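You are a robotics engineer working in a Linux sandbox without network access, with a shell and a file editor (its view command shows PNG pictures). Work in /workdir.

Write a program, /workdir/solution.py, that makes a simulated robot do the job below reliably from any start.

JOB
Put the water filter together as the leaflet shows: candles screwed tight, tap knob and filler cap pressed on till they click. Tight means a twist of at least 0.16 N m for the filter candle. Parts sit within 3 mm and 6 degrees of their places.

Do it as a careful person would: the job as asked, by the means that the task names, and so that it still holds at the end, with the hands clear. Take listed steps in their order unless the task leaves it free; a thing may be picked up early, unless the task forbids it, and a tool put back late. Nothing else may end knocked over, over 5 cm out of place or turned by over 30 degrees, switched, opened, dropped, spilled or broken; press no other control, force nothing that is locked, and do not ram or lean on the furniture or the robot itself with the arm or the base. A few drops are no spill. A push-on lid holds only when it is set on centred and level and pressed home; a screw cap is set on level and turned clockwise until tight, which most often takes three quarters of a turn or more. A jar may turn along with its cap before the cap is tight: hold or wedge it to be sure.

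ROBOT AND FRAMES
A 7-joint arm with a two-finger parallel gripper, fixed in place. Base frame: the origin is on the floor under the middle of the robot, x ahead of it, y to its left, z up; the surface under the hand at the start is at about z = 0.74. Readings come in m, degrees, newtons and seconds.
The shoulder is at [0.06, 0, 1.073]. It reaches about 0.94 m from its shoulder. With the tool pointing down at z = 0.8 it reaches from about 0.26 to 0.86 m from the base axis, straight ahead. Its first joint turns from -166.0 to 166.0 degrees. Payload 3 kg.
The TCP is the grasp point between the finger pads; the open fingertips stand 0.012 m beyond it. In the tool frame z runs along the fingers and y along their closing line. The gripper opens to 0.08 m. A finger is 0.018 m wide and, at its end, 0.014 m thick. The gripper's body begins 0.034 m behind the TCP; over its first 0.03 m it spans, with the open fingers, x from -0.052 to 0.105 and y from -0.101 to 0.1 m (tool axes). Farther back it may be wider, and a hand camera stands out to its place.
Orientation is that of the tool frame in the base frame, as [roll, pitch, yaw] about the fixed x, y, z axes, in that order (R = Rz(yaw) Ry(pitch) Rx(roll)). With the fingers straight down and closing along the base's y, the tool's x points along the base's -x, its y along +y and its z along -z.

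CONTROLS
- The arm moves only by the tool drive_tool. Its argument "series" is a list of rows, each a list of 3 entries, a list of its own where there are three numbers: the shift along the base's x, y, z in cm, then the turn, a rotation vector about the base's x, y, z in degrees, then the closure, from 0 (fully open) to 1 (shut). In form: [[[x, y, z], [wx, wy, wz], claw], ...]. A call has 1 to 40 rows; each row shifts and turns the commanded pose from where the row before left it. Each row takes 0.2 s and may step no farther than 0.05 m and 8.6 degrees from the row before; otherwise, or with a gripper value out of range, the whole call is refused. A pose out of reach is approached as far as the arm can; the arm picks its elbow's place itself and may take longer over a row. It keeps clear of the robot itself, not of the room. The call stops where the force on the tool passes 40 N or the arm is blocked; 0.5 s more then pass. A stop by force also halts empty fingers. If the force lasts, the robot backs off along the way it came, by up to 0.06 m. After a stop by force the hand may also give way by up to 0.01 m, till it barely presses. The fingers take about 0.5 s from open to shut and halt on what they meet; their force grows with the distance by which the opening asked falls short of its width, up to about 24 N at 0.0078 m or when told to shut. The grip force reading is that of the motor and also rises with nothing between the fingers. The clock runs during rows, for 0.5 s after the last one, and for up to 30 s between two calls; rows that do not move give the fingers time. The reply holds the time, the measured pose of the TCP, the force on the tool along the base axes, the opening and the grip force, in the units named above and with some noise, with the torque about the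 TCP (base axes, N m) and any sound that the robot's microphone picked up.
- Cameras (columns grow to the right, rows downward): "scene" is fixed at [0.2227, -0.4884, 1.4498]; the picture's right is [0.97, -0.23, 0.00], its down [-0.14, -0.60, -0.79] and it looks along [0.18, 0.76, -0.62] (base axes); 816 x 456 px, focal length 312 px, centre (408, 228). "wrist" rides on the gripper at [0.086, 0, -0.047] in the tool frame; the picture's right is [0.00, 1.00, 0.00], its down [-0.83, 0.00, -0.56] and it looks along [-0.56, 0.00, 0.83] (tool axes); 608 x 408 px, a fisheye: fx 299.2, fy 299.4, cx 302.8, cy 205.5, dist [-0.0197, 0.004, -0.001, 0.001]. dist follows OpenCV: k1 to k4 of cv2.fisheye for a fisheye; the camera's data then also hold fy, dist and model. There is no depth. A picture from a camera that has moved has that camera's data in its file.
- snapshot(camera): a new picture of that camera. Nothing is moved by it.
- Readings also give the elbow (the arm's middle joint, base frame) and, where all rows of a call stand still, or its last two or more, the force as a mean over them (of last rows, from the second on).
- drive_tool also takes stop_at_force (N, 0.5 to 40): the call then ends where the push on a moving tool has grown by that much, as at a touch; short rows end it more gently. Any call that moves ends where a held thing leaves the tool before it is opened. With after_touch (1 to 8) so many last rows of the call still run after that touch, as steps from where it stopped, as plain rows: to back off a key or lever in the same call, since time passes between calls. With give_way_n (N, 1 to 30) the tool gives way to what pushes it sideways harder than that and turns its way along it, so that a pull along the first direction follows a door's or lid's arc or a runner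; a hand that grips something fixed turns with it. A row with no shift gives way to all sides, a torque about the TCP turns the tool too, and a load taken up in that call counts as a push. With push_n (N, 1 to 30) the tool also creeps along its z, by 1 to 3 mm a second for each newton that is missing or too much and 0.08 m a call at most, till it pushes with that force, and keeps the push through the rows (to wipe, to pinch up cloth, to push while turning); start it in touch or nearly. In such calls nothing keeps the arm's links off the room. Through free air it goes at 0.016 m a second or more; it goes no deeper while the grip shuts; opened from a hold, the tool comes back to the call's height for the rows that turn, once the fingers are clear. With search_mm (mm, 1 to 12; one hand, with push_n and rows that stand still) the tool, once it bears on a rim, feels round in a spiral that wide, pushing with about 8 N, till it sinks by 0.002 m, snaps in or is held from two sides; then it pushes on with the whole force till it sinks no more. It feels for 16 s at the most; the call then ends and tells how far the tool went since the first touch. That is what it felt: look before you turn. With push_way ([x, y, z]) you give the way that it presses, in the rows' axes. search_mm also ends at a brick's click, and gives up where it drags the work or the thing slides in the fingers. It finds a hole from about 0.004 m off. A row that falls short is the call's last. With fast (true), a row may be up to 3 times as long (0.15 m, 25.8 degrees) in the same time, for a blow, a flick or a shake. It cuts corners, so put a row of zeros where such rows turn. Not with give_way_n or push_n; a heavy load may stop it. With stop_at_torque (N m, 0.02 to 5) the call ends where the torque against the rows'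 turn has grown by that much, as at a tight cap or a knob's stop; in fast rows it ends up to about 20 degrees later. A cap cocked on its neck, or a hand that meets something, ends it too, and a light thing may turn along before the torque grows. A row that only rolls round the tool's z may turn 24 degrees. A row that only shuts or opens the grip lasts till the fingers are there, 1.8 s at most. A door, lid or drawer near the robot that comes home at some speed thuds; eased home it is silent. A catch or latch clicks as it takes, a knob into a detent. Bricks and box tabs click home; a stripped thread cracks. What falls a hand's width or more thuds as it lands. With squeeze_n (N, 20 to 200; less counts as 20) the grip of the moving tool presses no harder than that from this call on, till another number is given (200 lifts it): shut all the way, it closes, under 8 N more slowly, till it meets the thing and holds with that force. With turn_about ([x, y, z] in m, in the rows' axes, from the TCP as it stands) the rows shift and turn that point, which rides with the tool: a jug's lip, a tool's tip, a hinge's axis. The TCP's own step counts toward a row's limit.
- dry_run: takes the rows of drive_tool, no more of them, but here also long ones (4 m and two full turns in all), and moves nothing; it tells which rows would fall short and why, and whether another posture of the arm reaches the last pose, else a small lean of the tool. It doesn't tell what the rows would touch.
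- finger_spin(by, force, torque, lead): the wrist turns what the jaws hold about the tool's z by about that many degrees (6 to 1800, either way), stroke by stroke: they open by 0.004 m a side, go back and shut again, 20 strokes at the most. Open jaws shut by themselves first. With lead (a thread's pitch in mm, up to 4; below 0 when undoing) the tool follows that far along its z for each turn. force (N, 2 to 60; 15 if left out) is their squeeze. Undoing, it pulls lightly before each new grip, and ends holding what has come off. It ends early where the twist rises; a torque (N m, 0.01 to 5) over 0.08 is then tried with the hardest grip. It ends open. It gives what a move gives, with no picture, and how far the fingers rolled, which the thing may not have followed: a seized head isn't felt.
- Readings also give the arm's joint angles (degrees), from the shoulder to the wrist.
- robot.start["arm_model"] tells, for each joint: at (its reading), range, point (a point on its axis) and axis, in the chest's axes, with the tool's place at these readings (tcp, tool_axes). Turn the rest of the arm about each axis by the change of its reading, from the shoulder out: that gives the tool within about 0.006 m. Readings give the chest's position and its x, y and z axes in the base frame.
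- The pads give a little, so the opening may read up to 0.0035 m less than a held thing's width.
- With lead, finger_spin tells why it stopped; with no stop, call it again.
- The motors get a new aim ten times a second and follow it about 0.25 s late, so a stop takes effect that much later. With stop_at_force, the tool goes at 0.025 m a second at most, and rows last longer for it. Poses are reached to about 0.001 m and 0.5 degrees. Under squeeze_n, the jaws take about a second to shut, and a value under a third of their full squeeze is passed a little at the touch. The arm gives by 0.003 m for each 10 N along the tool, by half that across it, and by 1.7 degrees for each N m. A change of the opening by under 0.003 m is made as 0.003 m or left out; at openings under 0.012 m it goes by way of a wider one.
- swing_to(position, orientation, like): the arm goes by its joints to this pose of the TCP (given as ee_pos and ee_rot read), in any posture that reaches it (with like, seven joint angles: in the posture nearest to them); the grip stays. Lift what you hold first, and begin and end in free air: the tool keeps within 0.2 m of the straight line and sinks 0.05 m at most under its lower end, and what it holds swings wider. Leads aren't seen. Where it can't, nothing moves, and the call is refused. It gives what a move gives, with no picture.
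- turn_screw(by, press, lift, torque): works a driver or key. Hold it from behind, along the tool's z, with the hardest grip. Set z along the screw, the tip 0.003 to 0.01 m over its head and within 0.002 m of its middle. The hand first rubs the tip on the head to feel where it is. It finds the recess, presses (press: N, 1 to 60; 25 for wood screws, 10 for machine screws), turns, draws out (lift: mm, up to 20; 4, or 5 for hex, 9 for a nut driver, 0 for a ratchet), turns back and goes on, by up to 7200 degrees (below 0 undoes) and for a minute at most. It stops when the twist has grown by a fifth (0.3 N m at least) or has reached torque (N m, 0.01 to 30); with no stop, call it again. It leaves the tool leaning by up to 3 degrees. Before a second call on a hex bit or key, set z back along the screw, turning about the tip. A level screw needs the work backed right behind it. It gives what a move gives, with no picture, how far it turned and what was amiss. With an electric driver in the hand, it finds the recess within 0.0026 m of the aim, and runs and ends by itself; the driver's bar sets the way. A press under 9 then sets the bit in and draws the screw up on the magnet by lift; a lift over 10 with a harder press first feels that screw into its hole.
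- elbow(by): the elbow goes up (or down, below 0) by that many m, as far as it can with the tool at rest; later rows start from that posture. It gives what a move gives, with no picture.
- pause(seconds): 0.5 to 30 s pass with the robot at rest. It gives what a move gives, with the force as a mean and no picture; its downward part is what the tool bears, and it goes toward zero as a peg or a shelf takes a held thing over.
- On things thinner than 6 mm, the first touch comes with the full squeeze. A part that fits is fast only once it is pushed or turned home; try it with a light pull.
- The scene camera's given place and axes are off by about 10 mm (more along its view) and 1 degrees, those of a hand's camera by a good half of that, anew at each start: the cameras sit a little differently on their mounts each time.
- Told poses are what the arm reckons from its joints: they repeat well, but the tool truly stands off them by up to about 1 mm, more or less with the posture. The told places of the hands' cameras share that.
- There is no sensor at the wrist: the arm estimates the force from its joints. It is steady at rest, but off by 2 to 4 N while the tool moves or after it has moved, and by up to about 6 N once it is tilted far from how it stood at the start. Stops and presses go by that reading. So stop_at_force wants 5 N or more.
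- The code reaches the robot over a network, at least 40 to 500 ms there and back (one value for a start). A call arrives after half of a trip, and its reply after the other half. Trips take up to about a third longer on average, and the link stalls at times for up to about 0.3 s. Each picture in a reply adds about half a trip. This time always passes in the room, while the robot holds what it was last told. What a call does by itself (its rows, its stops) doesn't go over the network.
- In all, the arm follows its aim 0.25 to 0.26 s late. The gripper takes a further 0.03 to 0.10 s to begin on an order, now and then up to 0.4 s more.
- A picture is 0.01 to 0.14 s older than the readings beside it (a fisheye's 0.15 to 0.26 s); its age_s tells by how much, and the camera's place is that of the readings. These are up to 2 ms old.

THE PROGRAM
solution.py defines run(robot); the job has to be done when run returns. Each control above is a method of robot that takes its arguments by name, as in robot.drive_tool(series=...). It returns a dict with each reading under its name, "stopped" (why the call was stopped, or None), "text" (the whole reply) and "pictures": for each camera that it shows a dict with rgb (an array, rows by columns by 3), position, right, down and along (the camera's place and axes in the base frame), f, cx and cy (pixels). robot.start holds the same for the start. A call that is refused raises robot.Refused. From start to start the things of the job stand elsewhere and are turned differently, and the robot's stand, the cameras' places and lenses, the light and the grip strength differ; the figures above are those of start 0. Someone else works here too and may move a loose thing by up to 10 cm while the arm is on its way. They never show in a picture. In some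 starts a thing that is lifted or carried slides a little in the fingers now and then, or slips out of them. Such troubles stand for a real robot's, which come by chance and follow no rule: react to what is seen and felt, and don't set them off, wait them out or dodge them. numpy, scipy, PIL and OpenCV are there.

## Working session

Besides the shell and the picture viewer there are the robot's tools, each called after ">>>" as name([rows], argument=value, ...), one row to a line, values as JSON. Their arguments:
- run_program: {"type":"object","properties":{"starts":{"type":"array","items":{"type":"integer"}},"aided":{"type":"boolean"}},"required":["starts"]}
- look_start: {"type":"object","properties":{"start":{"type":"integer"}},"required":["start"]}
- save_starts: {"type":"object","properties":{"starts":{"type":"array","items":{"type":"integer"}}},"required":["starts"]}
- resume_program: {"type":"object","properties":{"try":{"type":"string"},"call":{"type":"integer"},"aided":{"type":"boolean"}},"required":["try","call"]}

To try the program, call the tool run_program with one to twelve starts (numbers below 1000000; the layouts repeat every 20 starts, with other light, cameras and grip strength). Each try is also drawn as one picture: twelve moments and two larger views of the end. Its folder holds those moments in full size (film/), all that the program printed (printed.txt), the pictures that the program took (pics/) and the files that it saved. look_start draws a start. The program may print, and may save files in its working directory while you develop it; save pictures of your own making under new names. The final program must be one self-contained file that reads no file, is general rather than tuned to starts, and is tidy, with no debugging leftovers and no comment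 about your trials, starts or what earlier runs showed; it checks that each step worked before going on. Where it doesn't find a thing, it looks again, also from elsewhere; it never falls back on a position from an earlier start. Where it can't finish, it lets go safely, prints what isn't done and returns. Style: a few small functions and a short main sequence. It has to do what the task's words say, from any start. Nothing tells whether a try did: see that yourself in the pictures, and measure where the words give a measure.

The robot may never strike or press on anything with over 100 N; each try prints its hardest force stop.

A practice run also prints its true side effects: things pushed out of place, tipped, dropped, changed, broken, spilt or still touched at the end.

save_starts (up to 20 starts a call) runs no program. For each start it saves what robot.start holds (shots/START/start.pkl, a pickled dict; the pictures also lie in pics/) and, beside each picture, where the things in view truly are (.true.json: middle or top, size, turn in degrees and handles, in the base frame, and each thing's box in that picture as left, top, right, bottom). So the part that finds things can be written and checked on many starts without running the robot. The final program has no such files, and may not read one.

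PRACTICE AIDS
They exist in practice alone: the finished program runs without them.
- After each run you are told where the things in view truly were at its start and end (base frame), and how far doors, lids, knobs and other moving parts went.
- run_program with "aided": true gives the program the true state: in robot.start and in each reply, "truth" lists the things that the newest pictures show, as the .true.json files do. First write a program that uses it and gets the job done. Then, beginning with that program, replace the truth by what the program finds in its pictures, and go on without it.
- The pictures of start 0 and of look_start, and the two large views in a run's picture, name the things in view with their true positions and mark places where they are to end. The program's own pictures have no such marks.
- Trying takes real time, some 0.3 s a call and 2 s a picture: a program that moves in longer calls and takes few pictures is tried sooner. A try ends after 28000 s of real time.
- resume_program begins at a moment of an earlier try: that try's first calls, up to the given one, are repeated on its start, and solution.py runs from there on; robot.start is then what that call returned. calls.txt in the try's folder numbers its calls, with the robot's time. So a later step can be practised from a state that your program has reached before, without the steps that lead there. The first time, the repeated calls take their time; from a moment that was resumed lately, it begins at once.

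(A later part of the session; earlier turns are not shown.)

>>> run_program(starts=[1044,1045,1046,1047,1048,1049,1050,1051,1052,1053,1054,1055])

```text
start 1044: the program ran to its end; ended at 968 s after 335 calls; force stops 0; side effects: none; picture: runs/053_start1044/film.png
truly, at the start (base frame, m): drip dish middle [0.334, 0.459, 0.747], turned -23.0 degrees; drip grid middle [0.395, 0.372, 0.749], turned -38.0 degrees; clear lower tank middle [0.221, 0.682, 0.79], turned -34.0 degrees; mineral cartridge middle [0.257, 0.52, 0.778], turned -35.0 degrees; blue upper tank middle [0.394, 0.783, 0.778], turned -59.0 degrees; red sealing washer middle [0.517, 0.357, 0.744], turned -25.0 degrees; red sealing washer middle [0.599, 0.304, 0.744], turned -33.0 degrees; red sealing washer middle [0.644, 0.204, 0.744], turned -44.0 degrees; filter cover middle [0.782, 0.454, 0.762], turned -47.0 degrees; green filler sieve middle [0.459, 0.313, 0.755], turned -52.0 degrees; blue tap knob middle [0.696, 0.236, 0.749], turned -9.0 degrees; filter candle middle [0.607, 0.414, 0.777], turned -58.0 degrees; filter candle middle [0.652, 0.347, 0.777], turned -52.0 degrees; filter candle middle [0.749, 0.271, 0.777], turned -40.0 degrees; blue filler cap middle [0.548, 0.254, 0.754], turned -47.0 degrees
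truly, at the end (base frame, m): drip dish middle [0.447, 0.503, 0.754], turned -45.0 degrees; drip grid middle [0.447, 0.504, 0.76], turned -45.0 degrees; clear lower tank middle [0.494, 0.551, 0.874], turned -45.0 degrees; mineral cartridge middle [0.515, 0.572, 0.866], turned -53.0 degrees; blue upper tank middle [0.515, 0.572, 0.95], turned -44.0 degrees; filter cover middle [0.515, 0.572, 1.003], turned -44.0 degrees; green filler sieve middle [0.514, 0.572, 1.02], turned -42.0 degrees; blue tap knob middle [0.447, 0.503, 0.872], turned -28.0 degrees; blue filler cap middle [0.514, 0.572, 1.044], turned -26.0 degrees
The water filter is put together.

start 1045: the program ran to its end; ended at 1106 s after 366 calls; force stops 0; side effects: none; picture: runs/053_start1045/film.png
truly, at the start (base frame, m): drip dish middle [0.332, 0.461, 0.747], turned -58.0 degrees; drip grid middle [0.441, 0.379, 0.749], turned -50.0 degrees; clear lower tank middle [0.193, 0.676, 0.79], turned -57.0 degrees; mineral cartridge middle [0.276, 0.538, 0.778], turned -38.0 degrees; blue upper tank middle [0.383, 0.784, 0.778], turned -65.0 degrees; red sealing washer middle [0.536, 0.336, 0.744], turned -46.0 degrees; red sealing washer middle [0.618, 0.316, 0.744], turned -41.0 degrees; red sealing washer middle [0.611, 0.249, 0.744], turned -45.0 degrees; filter cover middle [0.765, 0.475, 0.762], turned -18.0 degrees; green filler sieve middle [0.483, 0.288, 0.755], turned -39.0 degrees; blue tap knob middle [0.668, 0.2, 0.749], turned -45.0 degrees; filter candle middle [0.576, 0.405, 0.777], turned -67.0 degrees; filter candle middle [0.663, 0.358, 0.777], turned -57.0 degrees; filter candle middle [0.705, 0.296, 0.777], turned -20.0 degrees; blue filler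 cap middle [0.544, 0.229, 0.754], turned -49.0 degrees
truly, at the end (base frame, m): drip dish middle [0.447, 0.504, 0.754], turned -45.0 degrees; drip grid middle [0.446, 0.505, 0.76], turned -44.0 degrees; clear lower tank middle [0.494, 0.551, 0.874], turned -45.0 degrees; mineral cartridge middle [0.514, 0.571, 0.866], turned -57.0 degrees; blue upper tank middle [0.514, 0.572, 0.95], turned -45.0 degrees; filter cover middle [0.514, 0.572, 1.003], turned -45.0 degrees; green filler sieve middle [0.514, 0.573, 1.02], turned -38.0 degrees; blue tap knob middle [0.446, 0.503, 0.871], turned 75.0 degrees; blue filler cap middle [0.514, 0.573, 1.044], turned -18.0 degrees
The water filter is put together.

start 1046: the program ran to its end; ended at 936 s after 335 calls; force stops 0; side effects: none; picture: runs/053_start1046/film.png
truly, at the start (base frame, m): drip dish middle [0.327, 0.456, 0.747], turned -33.0 degrees; drip grid middle [0.43, 0.364, 0.749], turned -53.0 degrees; clear lower tank middle [0.206, 0.69, 0.79], turned -24.0 degrees; mineral cartridge middle [0.272, 0.53, 0.778], turned -47.0 degrees; blue upper tank middle [0.409, 0.819, 0.778], turned -42.0 degrees; red sealing washer middle [0.546, 0.352, 0.744], turned -29.0 degrees; red sealing washer middle [0.59, 0.295, 0.744], turned -43.0 degrees; red sealing washer middle [0.652, 0.28, 0.744], turned -53.0 degrees; filter cover middle [0.774, 0.469, 0.762], turned -38.0 degrees; green filler sieve middle [0.49, 0.289, 0.755], turned -37.0 degrees; blue tap knob middle [0.618, 0.135, 0.749], turned -56.0 degrees; filter candle middle [0.609, 0.394, 0.777], turned -57.0 degrees; filter candle middle [0.667, 0.361, 0.777], turned -64.0 degrees; filter candle middle [0.753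, 0.281, 0.777], turned -22.0 degrees; blue filler cap middle [0.543, 0.227, 0.754], turned -43.0 degrees
truly, at the end (base frame, m): drip dish middle [0.447, 0.504, 0.754], turned -45.0 degrees; drip grid middle [0.448, 0.505, 0.76], turned -45.0 degrees; clear lower tank middle [0.494, 0.55, 0.874], turned -45.0 degrees; mineral cartridge middle [0.515, 0.572, 0.866], turned -67.0 degrees; blue upper tank middle [0.515, 0.572, 0.95], turned -45.0 degrees; filter cover middle [0.515, 0.572, 1.003], turned -45.0 degrees; green filler sieve middle [0.515, 0.572, 1.02], turned -36.0 degrees; blue tap knob middle [0.446, 0.503, 0.871], turned 53.0 degrees; blue filler cap middle [0.515, 0.572, 1.044], turned -23.0 degrees
The water filter is put together.

start 1047: the program ran to its end; ended at 956 s after 338 calls; force stops 0; side effects: none; picture: runs/053_start1047/film.png
truly, at the start (base frame, m): drip dish middle [0.348, 0.464, 0.747], turned -57.0 degrees; drip grid middle [0.444, 0.388, 0.749], turned -37.0 degrees; clear lower tank middle [0.188, 0.668, 0.79], turned -53.0 degrees; mineral cartridge middle [0.252, 0.525, 0.778], turned -61.0 degrees; blue upper tank middle [0.39, 0.817, 0.778], turned -39.0 degrees; red sealing washer middle [0.55, 0.354, 0.744], turned -21.0 degrees; red sealing washer middle [0.595, 0.301, 0.744], turned -45.0 degrees; red sealing washer middle [0.678, 0.267, 0.744], turned -48.0 degrees; filter cover middle [0.71, 0.431, 0.762], turned -42.0 degrees; green filler sieve middle [0.474, 0.298, 0.755], turned -48.0 degrees; blue tap knob middle [0.646, 0.144, 0.749], turned -12.0 degrees; filter candle middle [0.586, 0.404, 0.777], turned -32.0 degrees; filter candle middle [0.655, 0.329, 0.777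], turned -29.0 degrees; filter candle middle [0.766, 0.275, 0.777], turned -46.0 degrees; blue filler cap middle [0.57, 0.235, 0.754], turned -49.0 degrees; filter stand middle [0.488, 0.545, 0.785], turned -45.0 degrees
truly, at the end (base frame, m): drip dish middle [0.447, 0.503, 0.754], turned -45.0 degrees; drip grid middle [0.447, 0.503, 0.76], turned -45.0 degrees; clear lower tank middle [0.495, 0.551, 0.874], turned -45.0 degrees; mineral cartridge middle [0.516, 0.573, 0.866], turned -80.0 degrees; blue upper tank middle [0.515, 0.572, 0.95], turned -44.0 degrees; filter cover middle [0.516, 0.573, 1.003], turned -44.0 degrees; green filler sieve middle [0.516, 0.573, 1.02], turned -37.0 degrees; blue tap knob middle [0.447, 0.503, 0.871], turned 98.0 degrees; blue filler cap middle [0.516, 0.573, 1.044], turned -18.0 degrees; filter stand middle [0.488, 0.545, 0.785], turned -45.0 degrees
The water filter is put together.

start 1048: the program ran to its end; ended at 1047 s after 374 calls; force stops 0; side effects: none; picture: runs/053_start1048/film.png
truly, at the start (base frame, m): drip dish middle [0.291, 0.499, 0.747], turned -42.0 degrees; drip grid middle [0.373, 0.419, 0.749], turned -33.0 degrees; clear lower tank middle [0.206, 0.681, 0.79], turned -39.0 degrees; mineral cartridge middle [0.317, 0.59, 0.778], turned -63.0 degrees; blue upper tank middle [0.4, 0.793, 0.778], turned -71.0 degrees; red sealing washer middle [0.546, 0.33, 0.744], turned -49.0 degrees; red sealing washer middle [0.507, 0.27, 0.744], turned -13.0 degrees; red sealing washer middle [0.618, 0.316, 0.744], turned -21.0 degrees; filter cover middle [0.762, 0.395, 0.762], turned -36.0 degrees; green filler sieve middle [0.442, 0.336, 0.755], turned -58.0 degrees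; blue tap knob middle [0.625, 0.193, 0.749], turned -42.0 degrees; filter candle middle [0.573, 0.416, 0.777], turned -43.0 degrees; filter candle middle [0.618, 0.46, 0.777], turned -61.0 degrees; filter candle middle [0.701, 0.299, 0.777], turned -61.0 degrees; blue filler cap middle [0.557, 0.226, 0.754], turned -46.0 degrees; filter stand middle [0.488, 0.544, 0.785], turned -45.0 degrees
truly, at the end (base frame, m): drip dish middle [0.447, 0.504, 0.754], turned -45.0 degrees; drip grid middle [0.447, 0.504, 0.76], turned -46.0 degrees; clear lower tank middle [0.494, 0.551, 0.874], turned -45.0 degrees; mineral cartridge middle [0.515, 0.573, 0.866], turned -103.0 degrees; blue upper tank middle [0.515, 0.573, 0.95], turned -45.0 degrees; filter cover middle [0.515, 0.573, 1.003], turned -45.0 degrees; green filler sieve middle [0.515, 0.573, 1.02], turned -48.0 degrees; blue tap knob middle [0.446, 0.504, 0.871], turned 77.0 degrees; blue filler cap middle [0.515, 0.573, 1.044], turned -16.0 degrees; filter stand middle [0.488, 0.544, 0.785], turned -45.0 degrees
The water filter is put together.

start 1049: the program ran to its end; ended at 1051 s after 381 calls; force stops 0; side effects: none; picture: runs/053_start1049/film.png
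truly, at the start (base frame, m): drip dish middle [0.574, 0.098, 0.747], turned -81.0 degrees; drip grid middle [0.56, -0.023, 0.749], turned -101.0 degrees; clear lower tank middle [0.656, 0.359, 0.79], turned -89.0 degrees; mineral cartridge middle [0.625, 0.193, 0.778], turned -70.0 degrees; blue upper tank middle [0.852, 0.28, 0.778], turned -84.0 degrees; red sealing washer middle [0.712, -0.129, 0.744], turned -104.0 degrees; red sealing washer middle [0.654, -0.183, 0.744], turned -93.0 degrees; red sealing washer middle [0.651, -0.264, 0.744], turned -87.0 degrees; filter cover middle [0.842, -0.272, 0.762], turned -87.0 degrees; green filler sieve middle [0.546, -0.138, 0.755], turned -98.0 degrees; blue tap knob middle [0.602, -0.352, 0.749], turned -98.0 degrees; filter candle middle [0.775, -0.125, 0.777], turned -94.0 degrees; filter candle middle [0.737, -0.229, 0.777], turned -98.0 degrees; filter candle middle [0.674, -0.339, 0.777], turned -77.0 degrees; blue filler cap middle [0.566, -0.247, 0.754], turned -86.0 degrees
truly, at the end (base frame, m): drip dish middle [0.673, 0.04, 0.754], turned -90.0 degrees; drip grid middle [0.672, 0.041, 0.76], turned -90.0 degrees; clear lower tank middle [0.738, 0.04, 0.874], turned -90.0 degrees; mineral cartridge middle [0.769, 0.04, 0.866], turned -119.0 degrees; blue upper tank middle [0.768, 0.04, 0.95], turned -90.0 degrees; filter cover middle [0.769, 0.04, 1.003], turned -90.0 degrees; green filler sieve middle [0.769, 0.041, 1.02], turned -75.0 degrees; blue tap knob middle [0.671, 0.04, 0.871], turned 23.0 degrees; blue filler cap middle [0.769, 0.041, 1.044], turned -47.0 degrees
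The water filter is put together.

start 1050: the program ran to its end; ended at 981 s after 341 calls; force stops 0; side effects: none; picture: runs/053_start1050/film.png
truly, at the start (base frame, m): drip dish middle [0.33, 0.451, 0.747], turned -50.0 degrees; drip grid middle [0.42, 0.358, 0.749], turned -61.0 degrees; clear lower tank middle [0.177, 0.674, 0.79], turned -39.0 degrees; mineral cartridge middle [0.258, 0.535, 0.778], turned -21.0 degrees; blue upper tank middle [0.407, 0.808, 0.778], turned -66.0 degrees; red sealing washer middle [0.583, 0.373, 0.744], turned -42.0 degrees; red sealing washer middle [0.619, 0.298, 0.744], turned -48.0 degrees; red sealing washer middle [0.708, 0.27, 0.744], turned -73.0 degrees; filter cover middle [0.761, 0.475, 0.762], turned -46.0 degrees; green filler sieve middle [0.498, 0.304, 0.755], turned -40.0 degrees; blue tap knob middle [0.682, 0.155, 0.749], turned -71.0 degrees; filter candle middle [0.602, 0.436, 0.777], turned -35.0 degrees; filter candle middle [0.665, 0.342, 0.777], turned -42.0 degrees; filter candle middle [0.761, 0.32, 0.777], turned -36.0 degrees; blue filler cap middle [0.545, 0.227, 0.754], turned -49.0 degrees
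truly, at the end (base frame, m): drip dish middle [0.447, 0.504, 0.754], turned -45.0 degrees; drip grid middle [0.447, 0.504, 0.76], turned -45.0 degrees; clear lower tank middle [0.494, 0.551, 0.874], turned -45.0 degrees; mineral cartridge middle [0.515, 0.572, 0.866], turned -31.0 degrees; blue upper tank middle [0.515, 0.572, 0.95], turned -45.0 degrees; filter cover middle [0.514, 0.573, 1.003], turned -45.0 degrees; green filler sieve middle [0.514, 0.573, 1.02], turned -30.0 degrees; blue tap knob middle [0.446, 0.503, 0.871], turned 39.0 degrees; blue filler cap middle [0.514, 0.573, 1.044], turned -28.0 degrees
The water filter is put together.

start 1051: the program ran to its end; ended at 986 s after 354 calls; force stops 0; side effects: none; picture: runs/053_start1051/film.png
truly, at the start (base frame, m): drip dish middle [0.337, 0.47, 0.747], turned -40.0 degrees; drip grid middle [0.43, 0.405, 0.749], turned -46.0 degrees; clear lower tank middle [0.183, 0.679, 0.79], turned -40.0 degrees; mineral cartridge middle [0.275, 0.548, 0.778], turned -33.0 degrees; blue upper tank middle [0.419, 0.823, 0.778], turned -21.0 degrees; red sealing washer middle [0.532, 0.343, 0.744], turned -32.0 degrees; red sealing washer middle [0.58, 0.319, 0.744], turned -46.0 degrees; red sealing washer middle [0.739, 0.266, 0.744], turned -36.0 degrees; filter cover middle [0.782, 0.397, 0.762], turned -37.0 degrees; green filler sieve middle [0.465, 0.32, 0.755], turned -48.0 degrees; blue tap knob middle [0.661, 0.196, 0.749], turned -72.0 degrees; filter candle middle [0.593, 0.384, 0.777], turned -54.0 degrees; filter candle middle [0.67, 0.507, 0.777], turned -18.0 degrees; filter candle middle [0.687, 0.306, 0.777], turned -77.0 degrees; blue filler cap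 middle [0.545, 0.243, 0.754], turned -75.0 degrees; filter stand middle [0.488, 0.544, 0.785], turned -45.0 degrees
truly, at the end (base frame, m): drip dish middle [0.447, 0.504, 0.754], turned -45.0 degrees; drip grid middle [0.446, 0.504, 0.76], turned -45.0 degrees; clear lower tank middle [0.494, 0.551, 0.874], turned -45.0 degrees; mineral cartridge middle [0.516, 0.573, 0.866], turned -54.0 degrees; blue upper tank middle [0.515, 0.572, 0.95], turned -46.0 degrees; filter cover middle [0.515, 0.573, 1.003], turned -46.0 degrees; green filler sieve middle [0.515, 0.573, 1.02], turned -38.0 degrees; blue tap knob middle [0.446, 0.504, 0.871], turned 39.0 degrees; blue filler cap middle [0.515, 0.573, 1.044], turned -55.0 degrees; filter stand middle [0.488, 0.544, 0.785], turned -45.0 degrees
The water filter is put together.

start 1052: the program ran to its end; ended at 915 s after 332 calls; force stops 0; side effects: none; picture: runs/053_start1052/film.png
truly, at the start (base frame, m): drip dish middle [0.335, 0.482, 0.747], turned -38.0 degrees; drip grid middle [0.407, 0.381, 0.749], turned -23.0 degrees; clear lower tank middle [0.231, 0.689, 0.79], turned -42.0 degrees; mineral cartridge middle [0.247, 0.52, 0.778], turned -34.0 degrees; blue upper tank middle [0.398, 0.83, 0.778], turned -17.0 degrees; red sealing washer middle [0.562, 0.369, 0.744], turned -47.0 degrees; red sealing washer middle [0.713, 0.312, 0.744], turned -23.0 degrees; red sealing washer middle [0.594, 0.298, 0.744], turned -74.0 degrees; filter cover middle [0.727, 0.461, 0.762], turned -48.0 degrees; green filler sieve middle [0.483, 0.297, 0.755], turned -37.0 degrees; blue tap knob middle [0.683, 0.174, 0.749], turned -70.0 degrees; filter candle middle [0.588,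 0.432, 0.777], turned -34.0 degrees; filter candle middle [0.635, 0.349, 0.777], turned -76.0 degrees; filter candle middle [0.735, 0.245, 0.777], turned -66.0 degrees; blue filler cap middle [0.54, 0.238, 0.754], turned -43.0 degrees; filter stand middle [0.488, 0.545, 0.785], turned -45.0 degrees
truly, at the end (base frame, m): drip dish middle [0.447, 0.504, 0.754], turned -45.0 degrees; drip grid middle [0.447, 0.504, 0.76], turned -45.0 degrees; clear lower tank middle [0.494, 0.551, 0.874], turned -45.0 degrees; mineral cartridge middle [0.515, 0.572, 0.866], turned -45.0 degrees; blue upper tank middle [0.516, 0.572, 0.95], turned -46.0 degrees; filter cover middle [0.516, 0.572, 1.003], turned -46.0 degrees; green filler sieve middle [0.516, 0.573, 1.02], turned -39.0 degrees; blue tap knob middle [0.446, 0.504, 0.871], turned -90.0 degrees; blue filler cap middle [0.516, 0.573, 1.044], turned -24.0 degrees; filter stand middle [0.488, 0.545, 0.785], turned -45.0 degrees
The water filter is put together.

start 1053: the program ran to its end; ended at 993 s after 334 calls; force stops 0; side effects: none; picture: runs/053_start1053/film.png
truly, at the start (base frame, m): drip dish middle [0.328, 0.476, 0.747], turned -38.0 degrees; drip grid middle [0.393, 0.407, 0.749], turned -43.0 degrees; clear lower tank middle [0.2, 0.694, 0.79], turned -58.0 degrees; mineral cartridge middle [0.26, 0.531, 0.778], turned -40.0 degrees; blue upper tank middle [0.431, 0.808, 0.778], turned -48.0 degrees; red sealing washer middle [0.547, 0.356, 0.744], turned -38.0 degrees; red sealing washer middle [0.679, 0.298, 0.744], turned -31.0 degrees; red sealing washer middle [0.634, 0.238, 0.744], turned -52.0 degrees; filter cover middle [0.72, 0.429, 0.762], turned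 -41.0 degrees; green filler sieve middle [0.485, 0.303, 0.755], turned -73.0 degrees; blue tap knob middle [0.698, 0.221, 0.749], turned -20.0 degrees; filter candle middle [0.572, 0.411, 0.777], turned -37.0 degrees; filter candle middle [0.628, 0.355, 0.777], turned -29.0 degrees; filter candle middle [0.752, 0.258, 0.777], turned -39.0 degrees; blue filler cap middle [0.543, 0.227, 0.754], turned -53.0 degrees
truly, at the end (base frame, m): drip dish middle [0.446, 0.504, 0.754], turned -45.0 degrees; drip grid middle [0.446, 0.504, 0.76], turned -45.0 degrees; clear lower tank middle [0.494, 0.551, 0.874], turned -45.0 degrees; mineral cartridge middle [0.515, 0.573, 0.866], turned -61.0 degrees; blue upper tank middle [0.515, 0.573, 0.95], turned -44.0 degrees; filter cover middle [0.514, 0.573, 1.003], turned -44.0 degrees; green filler sieve middle [0.514, 0.574, 1.02], turned -63.0 degrees; blue tap knob middle [0.447, 0.503, 0.871], turned 40.0 degrees; blue filler cap middle [0.514, 0.574, 1.044], turned -22.0 degrees
The water filter is put together.

start 1054: the program ran to its end; ended at 948 s after 342 calls; force stops 0; side effects: none; picture: runs/053_start1054/film.png
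truly, at the start (base frame, m): drip dish middle [0.328, 0.478, 0.747], turned -40.0 degrees; drip grid middle [0.402, 0.394, 0.749], turned -60.0 degrees; clear lower tank middle [0.193, 0.695, 0.79], turned -54.0 degrees; mineral cartridge middle [0.267, 0.534, 0.778], turned -55.0 degrees; blue upper tank middle [0.373, 0.813, 0.778], turned -65.0 degrees; red sealing washer middle [0.519, 0.369, 0.744], turned -40.0 degrees; red sealing washer middle [0.583, 0.394, 0.744], turned -44.0 degrees; red sealing washer middle [0.667, 0.232, 0.744], turned -46.0 degrees; filter cover middle [0.774, 0.376, 0.762], turned -52.0 degrees; green filler sieve middle [0.483, 0.304, 0.755], turned -43.0 degrees; blue tap knob middle [0.722, 0.197, 0.749], turned -52.0 degrees; filter candle middle [0.62, 0.455, 0.777], turned -28.0 degrees; filter candle middle [0.644, 0.351, 0.777], turned -35.0 degrees; filter candle middle [0.71, 0.289, 0.777], turned -41.0 degrees; blue filler cap middle [0.552, 0.248, 0.754], turned -35.0 degrees; filter stand middle [0.488, 0.544, 0.785], turned -45.0 degrees
truly, at the end (base frame, m): drip dish middle [0.447, 0.504, 0.754], turned -45.0 degrees; drip grid middle [0.447, 0.504, 0.76], turned -45.0 degrees; clear lower tank middle [0.494, 0.551, 0.874], turned -45.0 degrees; mineral cartridge middle [0.515, 0.573, 0.866], turned -65.0 degrees; blue upper tank middle [0.515, 0.573, 0.95], turned -46.0 degrees; filter cover middle [0.515, 0.573, 1.003], turned -46.0 degrees; green filler sieve middle [0.514, 0.573, 1.02], turned -54.0 degrees; blue tap knob middle [0.446, 0.504, 0.871], turned 47.0 degrees; blue filler cap middle [0.514, 0.573, 1.044], turned -14.0 degrees; filter stand middle [0.488, 0.544, 0.785], turned -45.0 degrees
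The water filter is put together.

start 1055: the program ran to its end; ended at 937 s after 337 calls; force stops 0; side effects: none; picture: runs/053_start1055/film.png
truly, at the start (base frame, m): drip dish middle [0.359, 0.472, 0.747], turned -44.0 degrees; drip grid middle [0.416, 0.359, 0.749], turned -53.0 degrees; clear lower tank middle [0.276, 0.65, 0.79], turned -46.0 degrees; mineral cartridge middle [0.23, 0.533, 0.778], turned -30.0 degrees; blue upper tank middle [0.367, 0.842, 0.778], turned -47.0 degrees; red sealing washer middle [0.557, 0.362, 0.744], turned -34.0 degrees; red sealing washer middle [0.585, 0.305, 0.744], turned -65.0 degrees; red sealing washer middle [0.662, 0.245, 0.744], turned -57.0 degrees; filter cover middle [0.766, 0.419, 0.762], turned -55.0 degrees; green filler sieve middle [0.493, 0.3, 0.755], turned -42.0 degrees; blue tap knob middle [0.614, 0.198, 0.749], turned -31.0 degrees; filter candle middle [0.605, 0.41, 0.777], turned -60.0 degrees; filter candle middle [0.66, 0.359, 0.777], turned -63.0 degrees; filter candle middle [0.737, 0.28, 0.777], turned -29.0 degrees; blue filler cap middle [0.55, 0.238, 0.754], turned -33.0 degrees; filter stand middle [0.488, 0.545, 0.785], turned -45.0 degrees
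truly, at the end (base frame, m): drip dish middle [0.447, 0.504, 0.754], turned -45.0 degrees; drip grid middle [0.447, 0.504, 0.76], turned -45.0 degrees; clear lower tank middle [0.494, 0.552, 0.874], turned -45.0 degrees; mineral cartridge middle [0.515, 0.573, 0.866], turned -61.0 degrees; blue upper tank middle [0.515, 0.573, 0.95], turned -46.0 degrees; filter cover middle [0.515, 0.573, 1.003], turned -46.0 degrees; green filler sieve middle [0.515, 0.574, 1.02], turned -44.0 degrees; blue tap knob middle [0.446, 0.505, 0.871], turned 68.0 degrees; blue filler cap middle [0.515, 0.574, 1.044], turned -3.0 degrees; filter stand middle [0.488, 0.545, 0.785], turned -45.0 degrees
The water filter is put together.
```

```bash
cd /workdir; ls runs/053_start1044; grep -n "finger_spin" runs/053_start1044/calls.txt | cut -c1-300 | head; grep -n "finger_spin" runs/052_start1031/log.txt | sed 's/ t[0-9]* p .* q \[[^]]*\]//' | cut -c1-420
```

```text
calls.txt
film
film.png
pics
printed.txt
solution.py
214:214 523.3 s finger_spin
215:215 543.8 s finger_spin
241:241 655.2 s finger_spin
242:242 676.6 s finger_spin
243:243 688.6 s finger_spin
266:266 796.0 s finger_spin
267:267 817.4 s finger_spin
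268:268 829.4 s finger_spin
349:#225 finger_spin {'by': 1440, 'force': 24, 'torque': 0.26, 'lead': 1.6}  |fingers rolled: 1050.0|strokes: 7
350:#226 finger_spin {'by': 1440, 'force': 24, 'torque': 0.26, 'lead': 1.6}  |fingers rolled: 43.0|strokes: 2|stopped: the twist at the wrist rose to the torque asked for
351:#227 finger_spin {'by': 1440, 'force': 24, 'torque': 0.26, 'lead': 1.6}  |fingers rolled: 2.0|strokes: 2|stopped: the twist at the wrist rose to the torque asked for
405:#266 finger_spin {'by': 1440, 'force': 24, 'torque': 0.26, 'lead': 1.6}  |fingers rolled: 1060.0|strokes: 7
406:#267 finger_spin {'by': 1440, 'force': 24, 'torque': 0.26, 'lead': 1.6}  |fingers rolled: 22.0|strokes: 2|stopped: the twist at the wrist rose to the torque asked for
441:#291 finger_spin {'by': 1440, 'force': 24, 'torque': 0.26, 'lead': 1.6}  |fingers rolled: 1050.0|strokes: 7
442:#292 finger_spin {'by': 1440, 'force': 24, 'torque': 0.26, 'lead': 1.6}  |fingers rolled: 41.0|strokes: 2|stopped: the twist at the wrist rose to the torque asked for
443:#293 finger_spin {'by': 1440, 'force': 24, 'torque': 0.26, 'lead': 1.6}  |fingers rolled: 2.0|strokes: 2|stopped: the twist at the wrist rose to the torque asked for
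```

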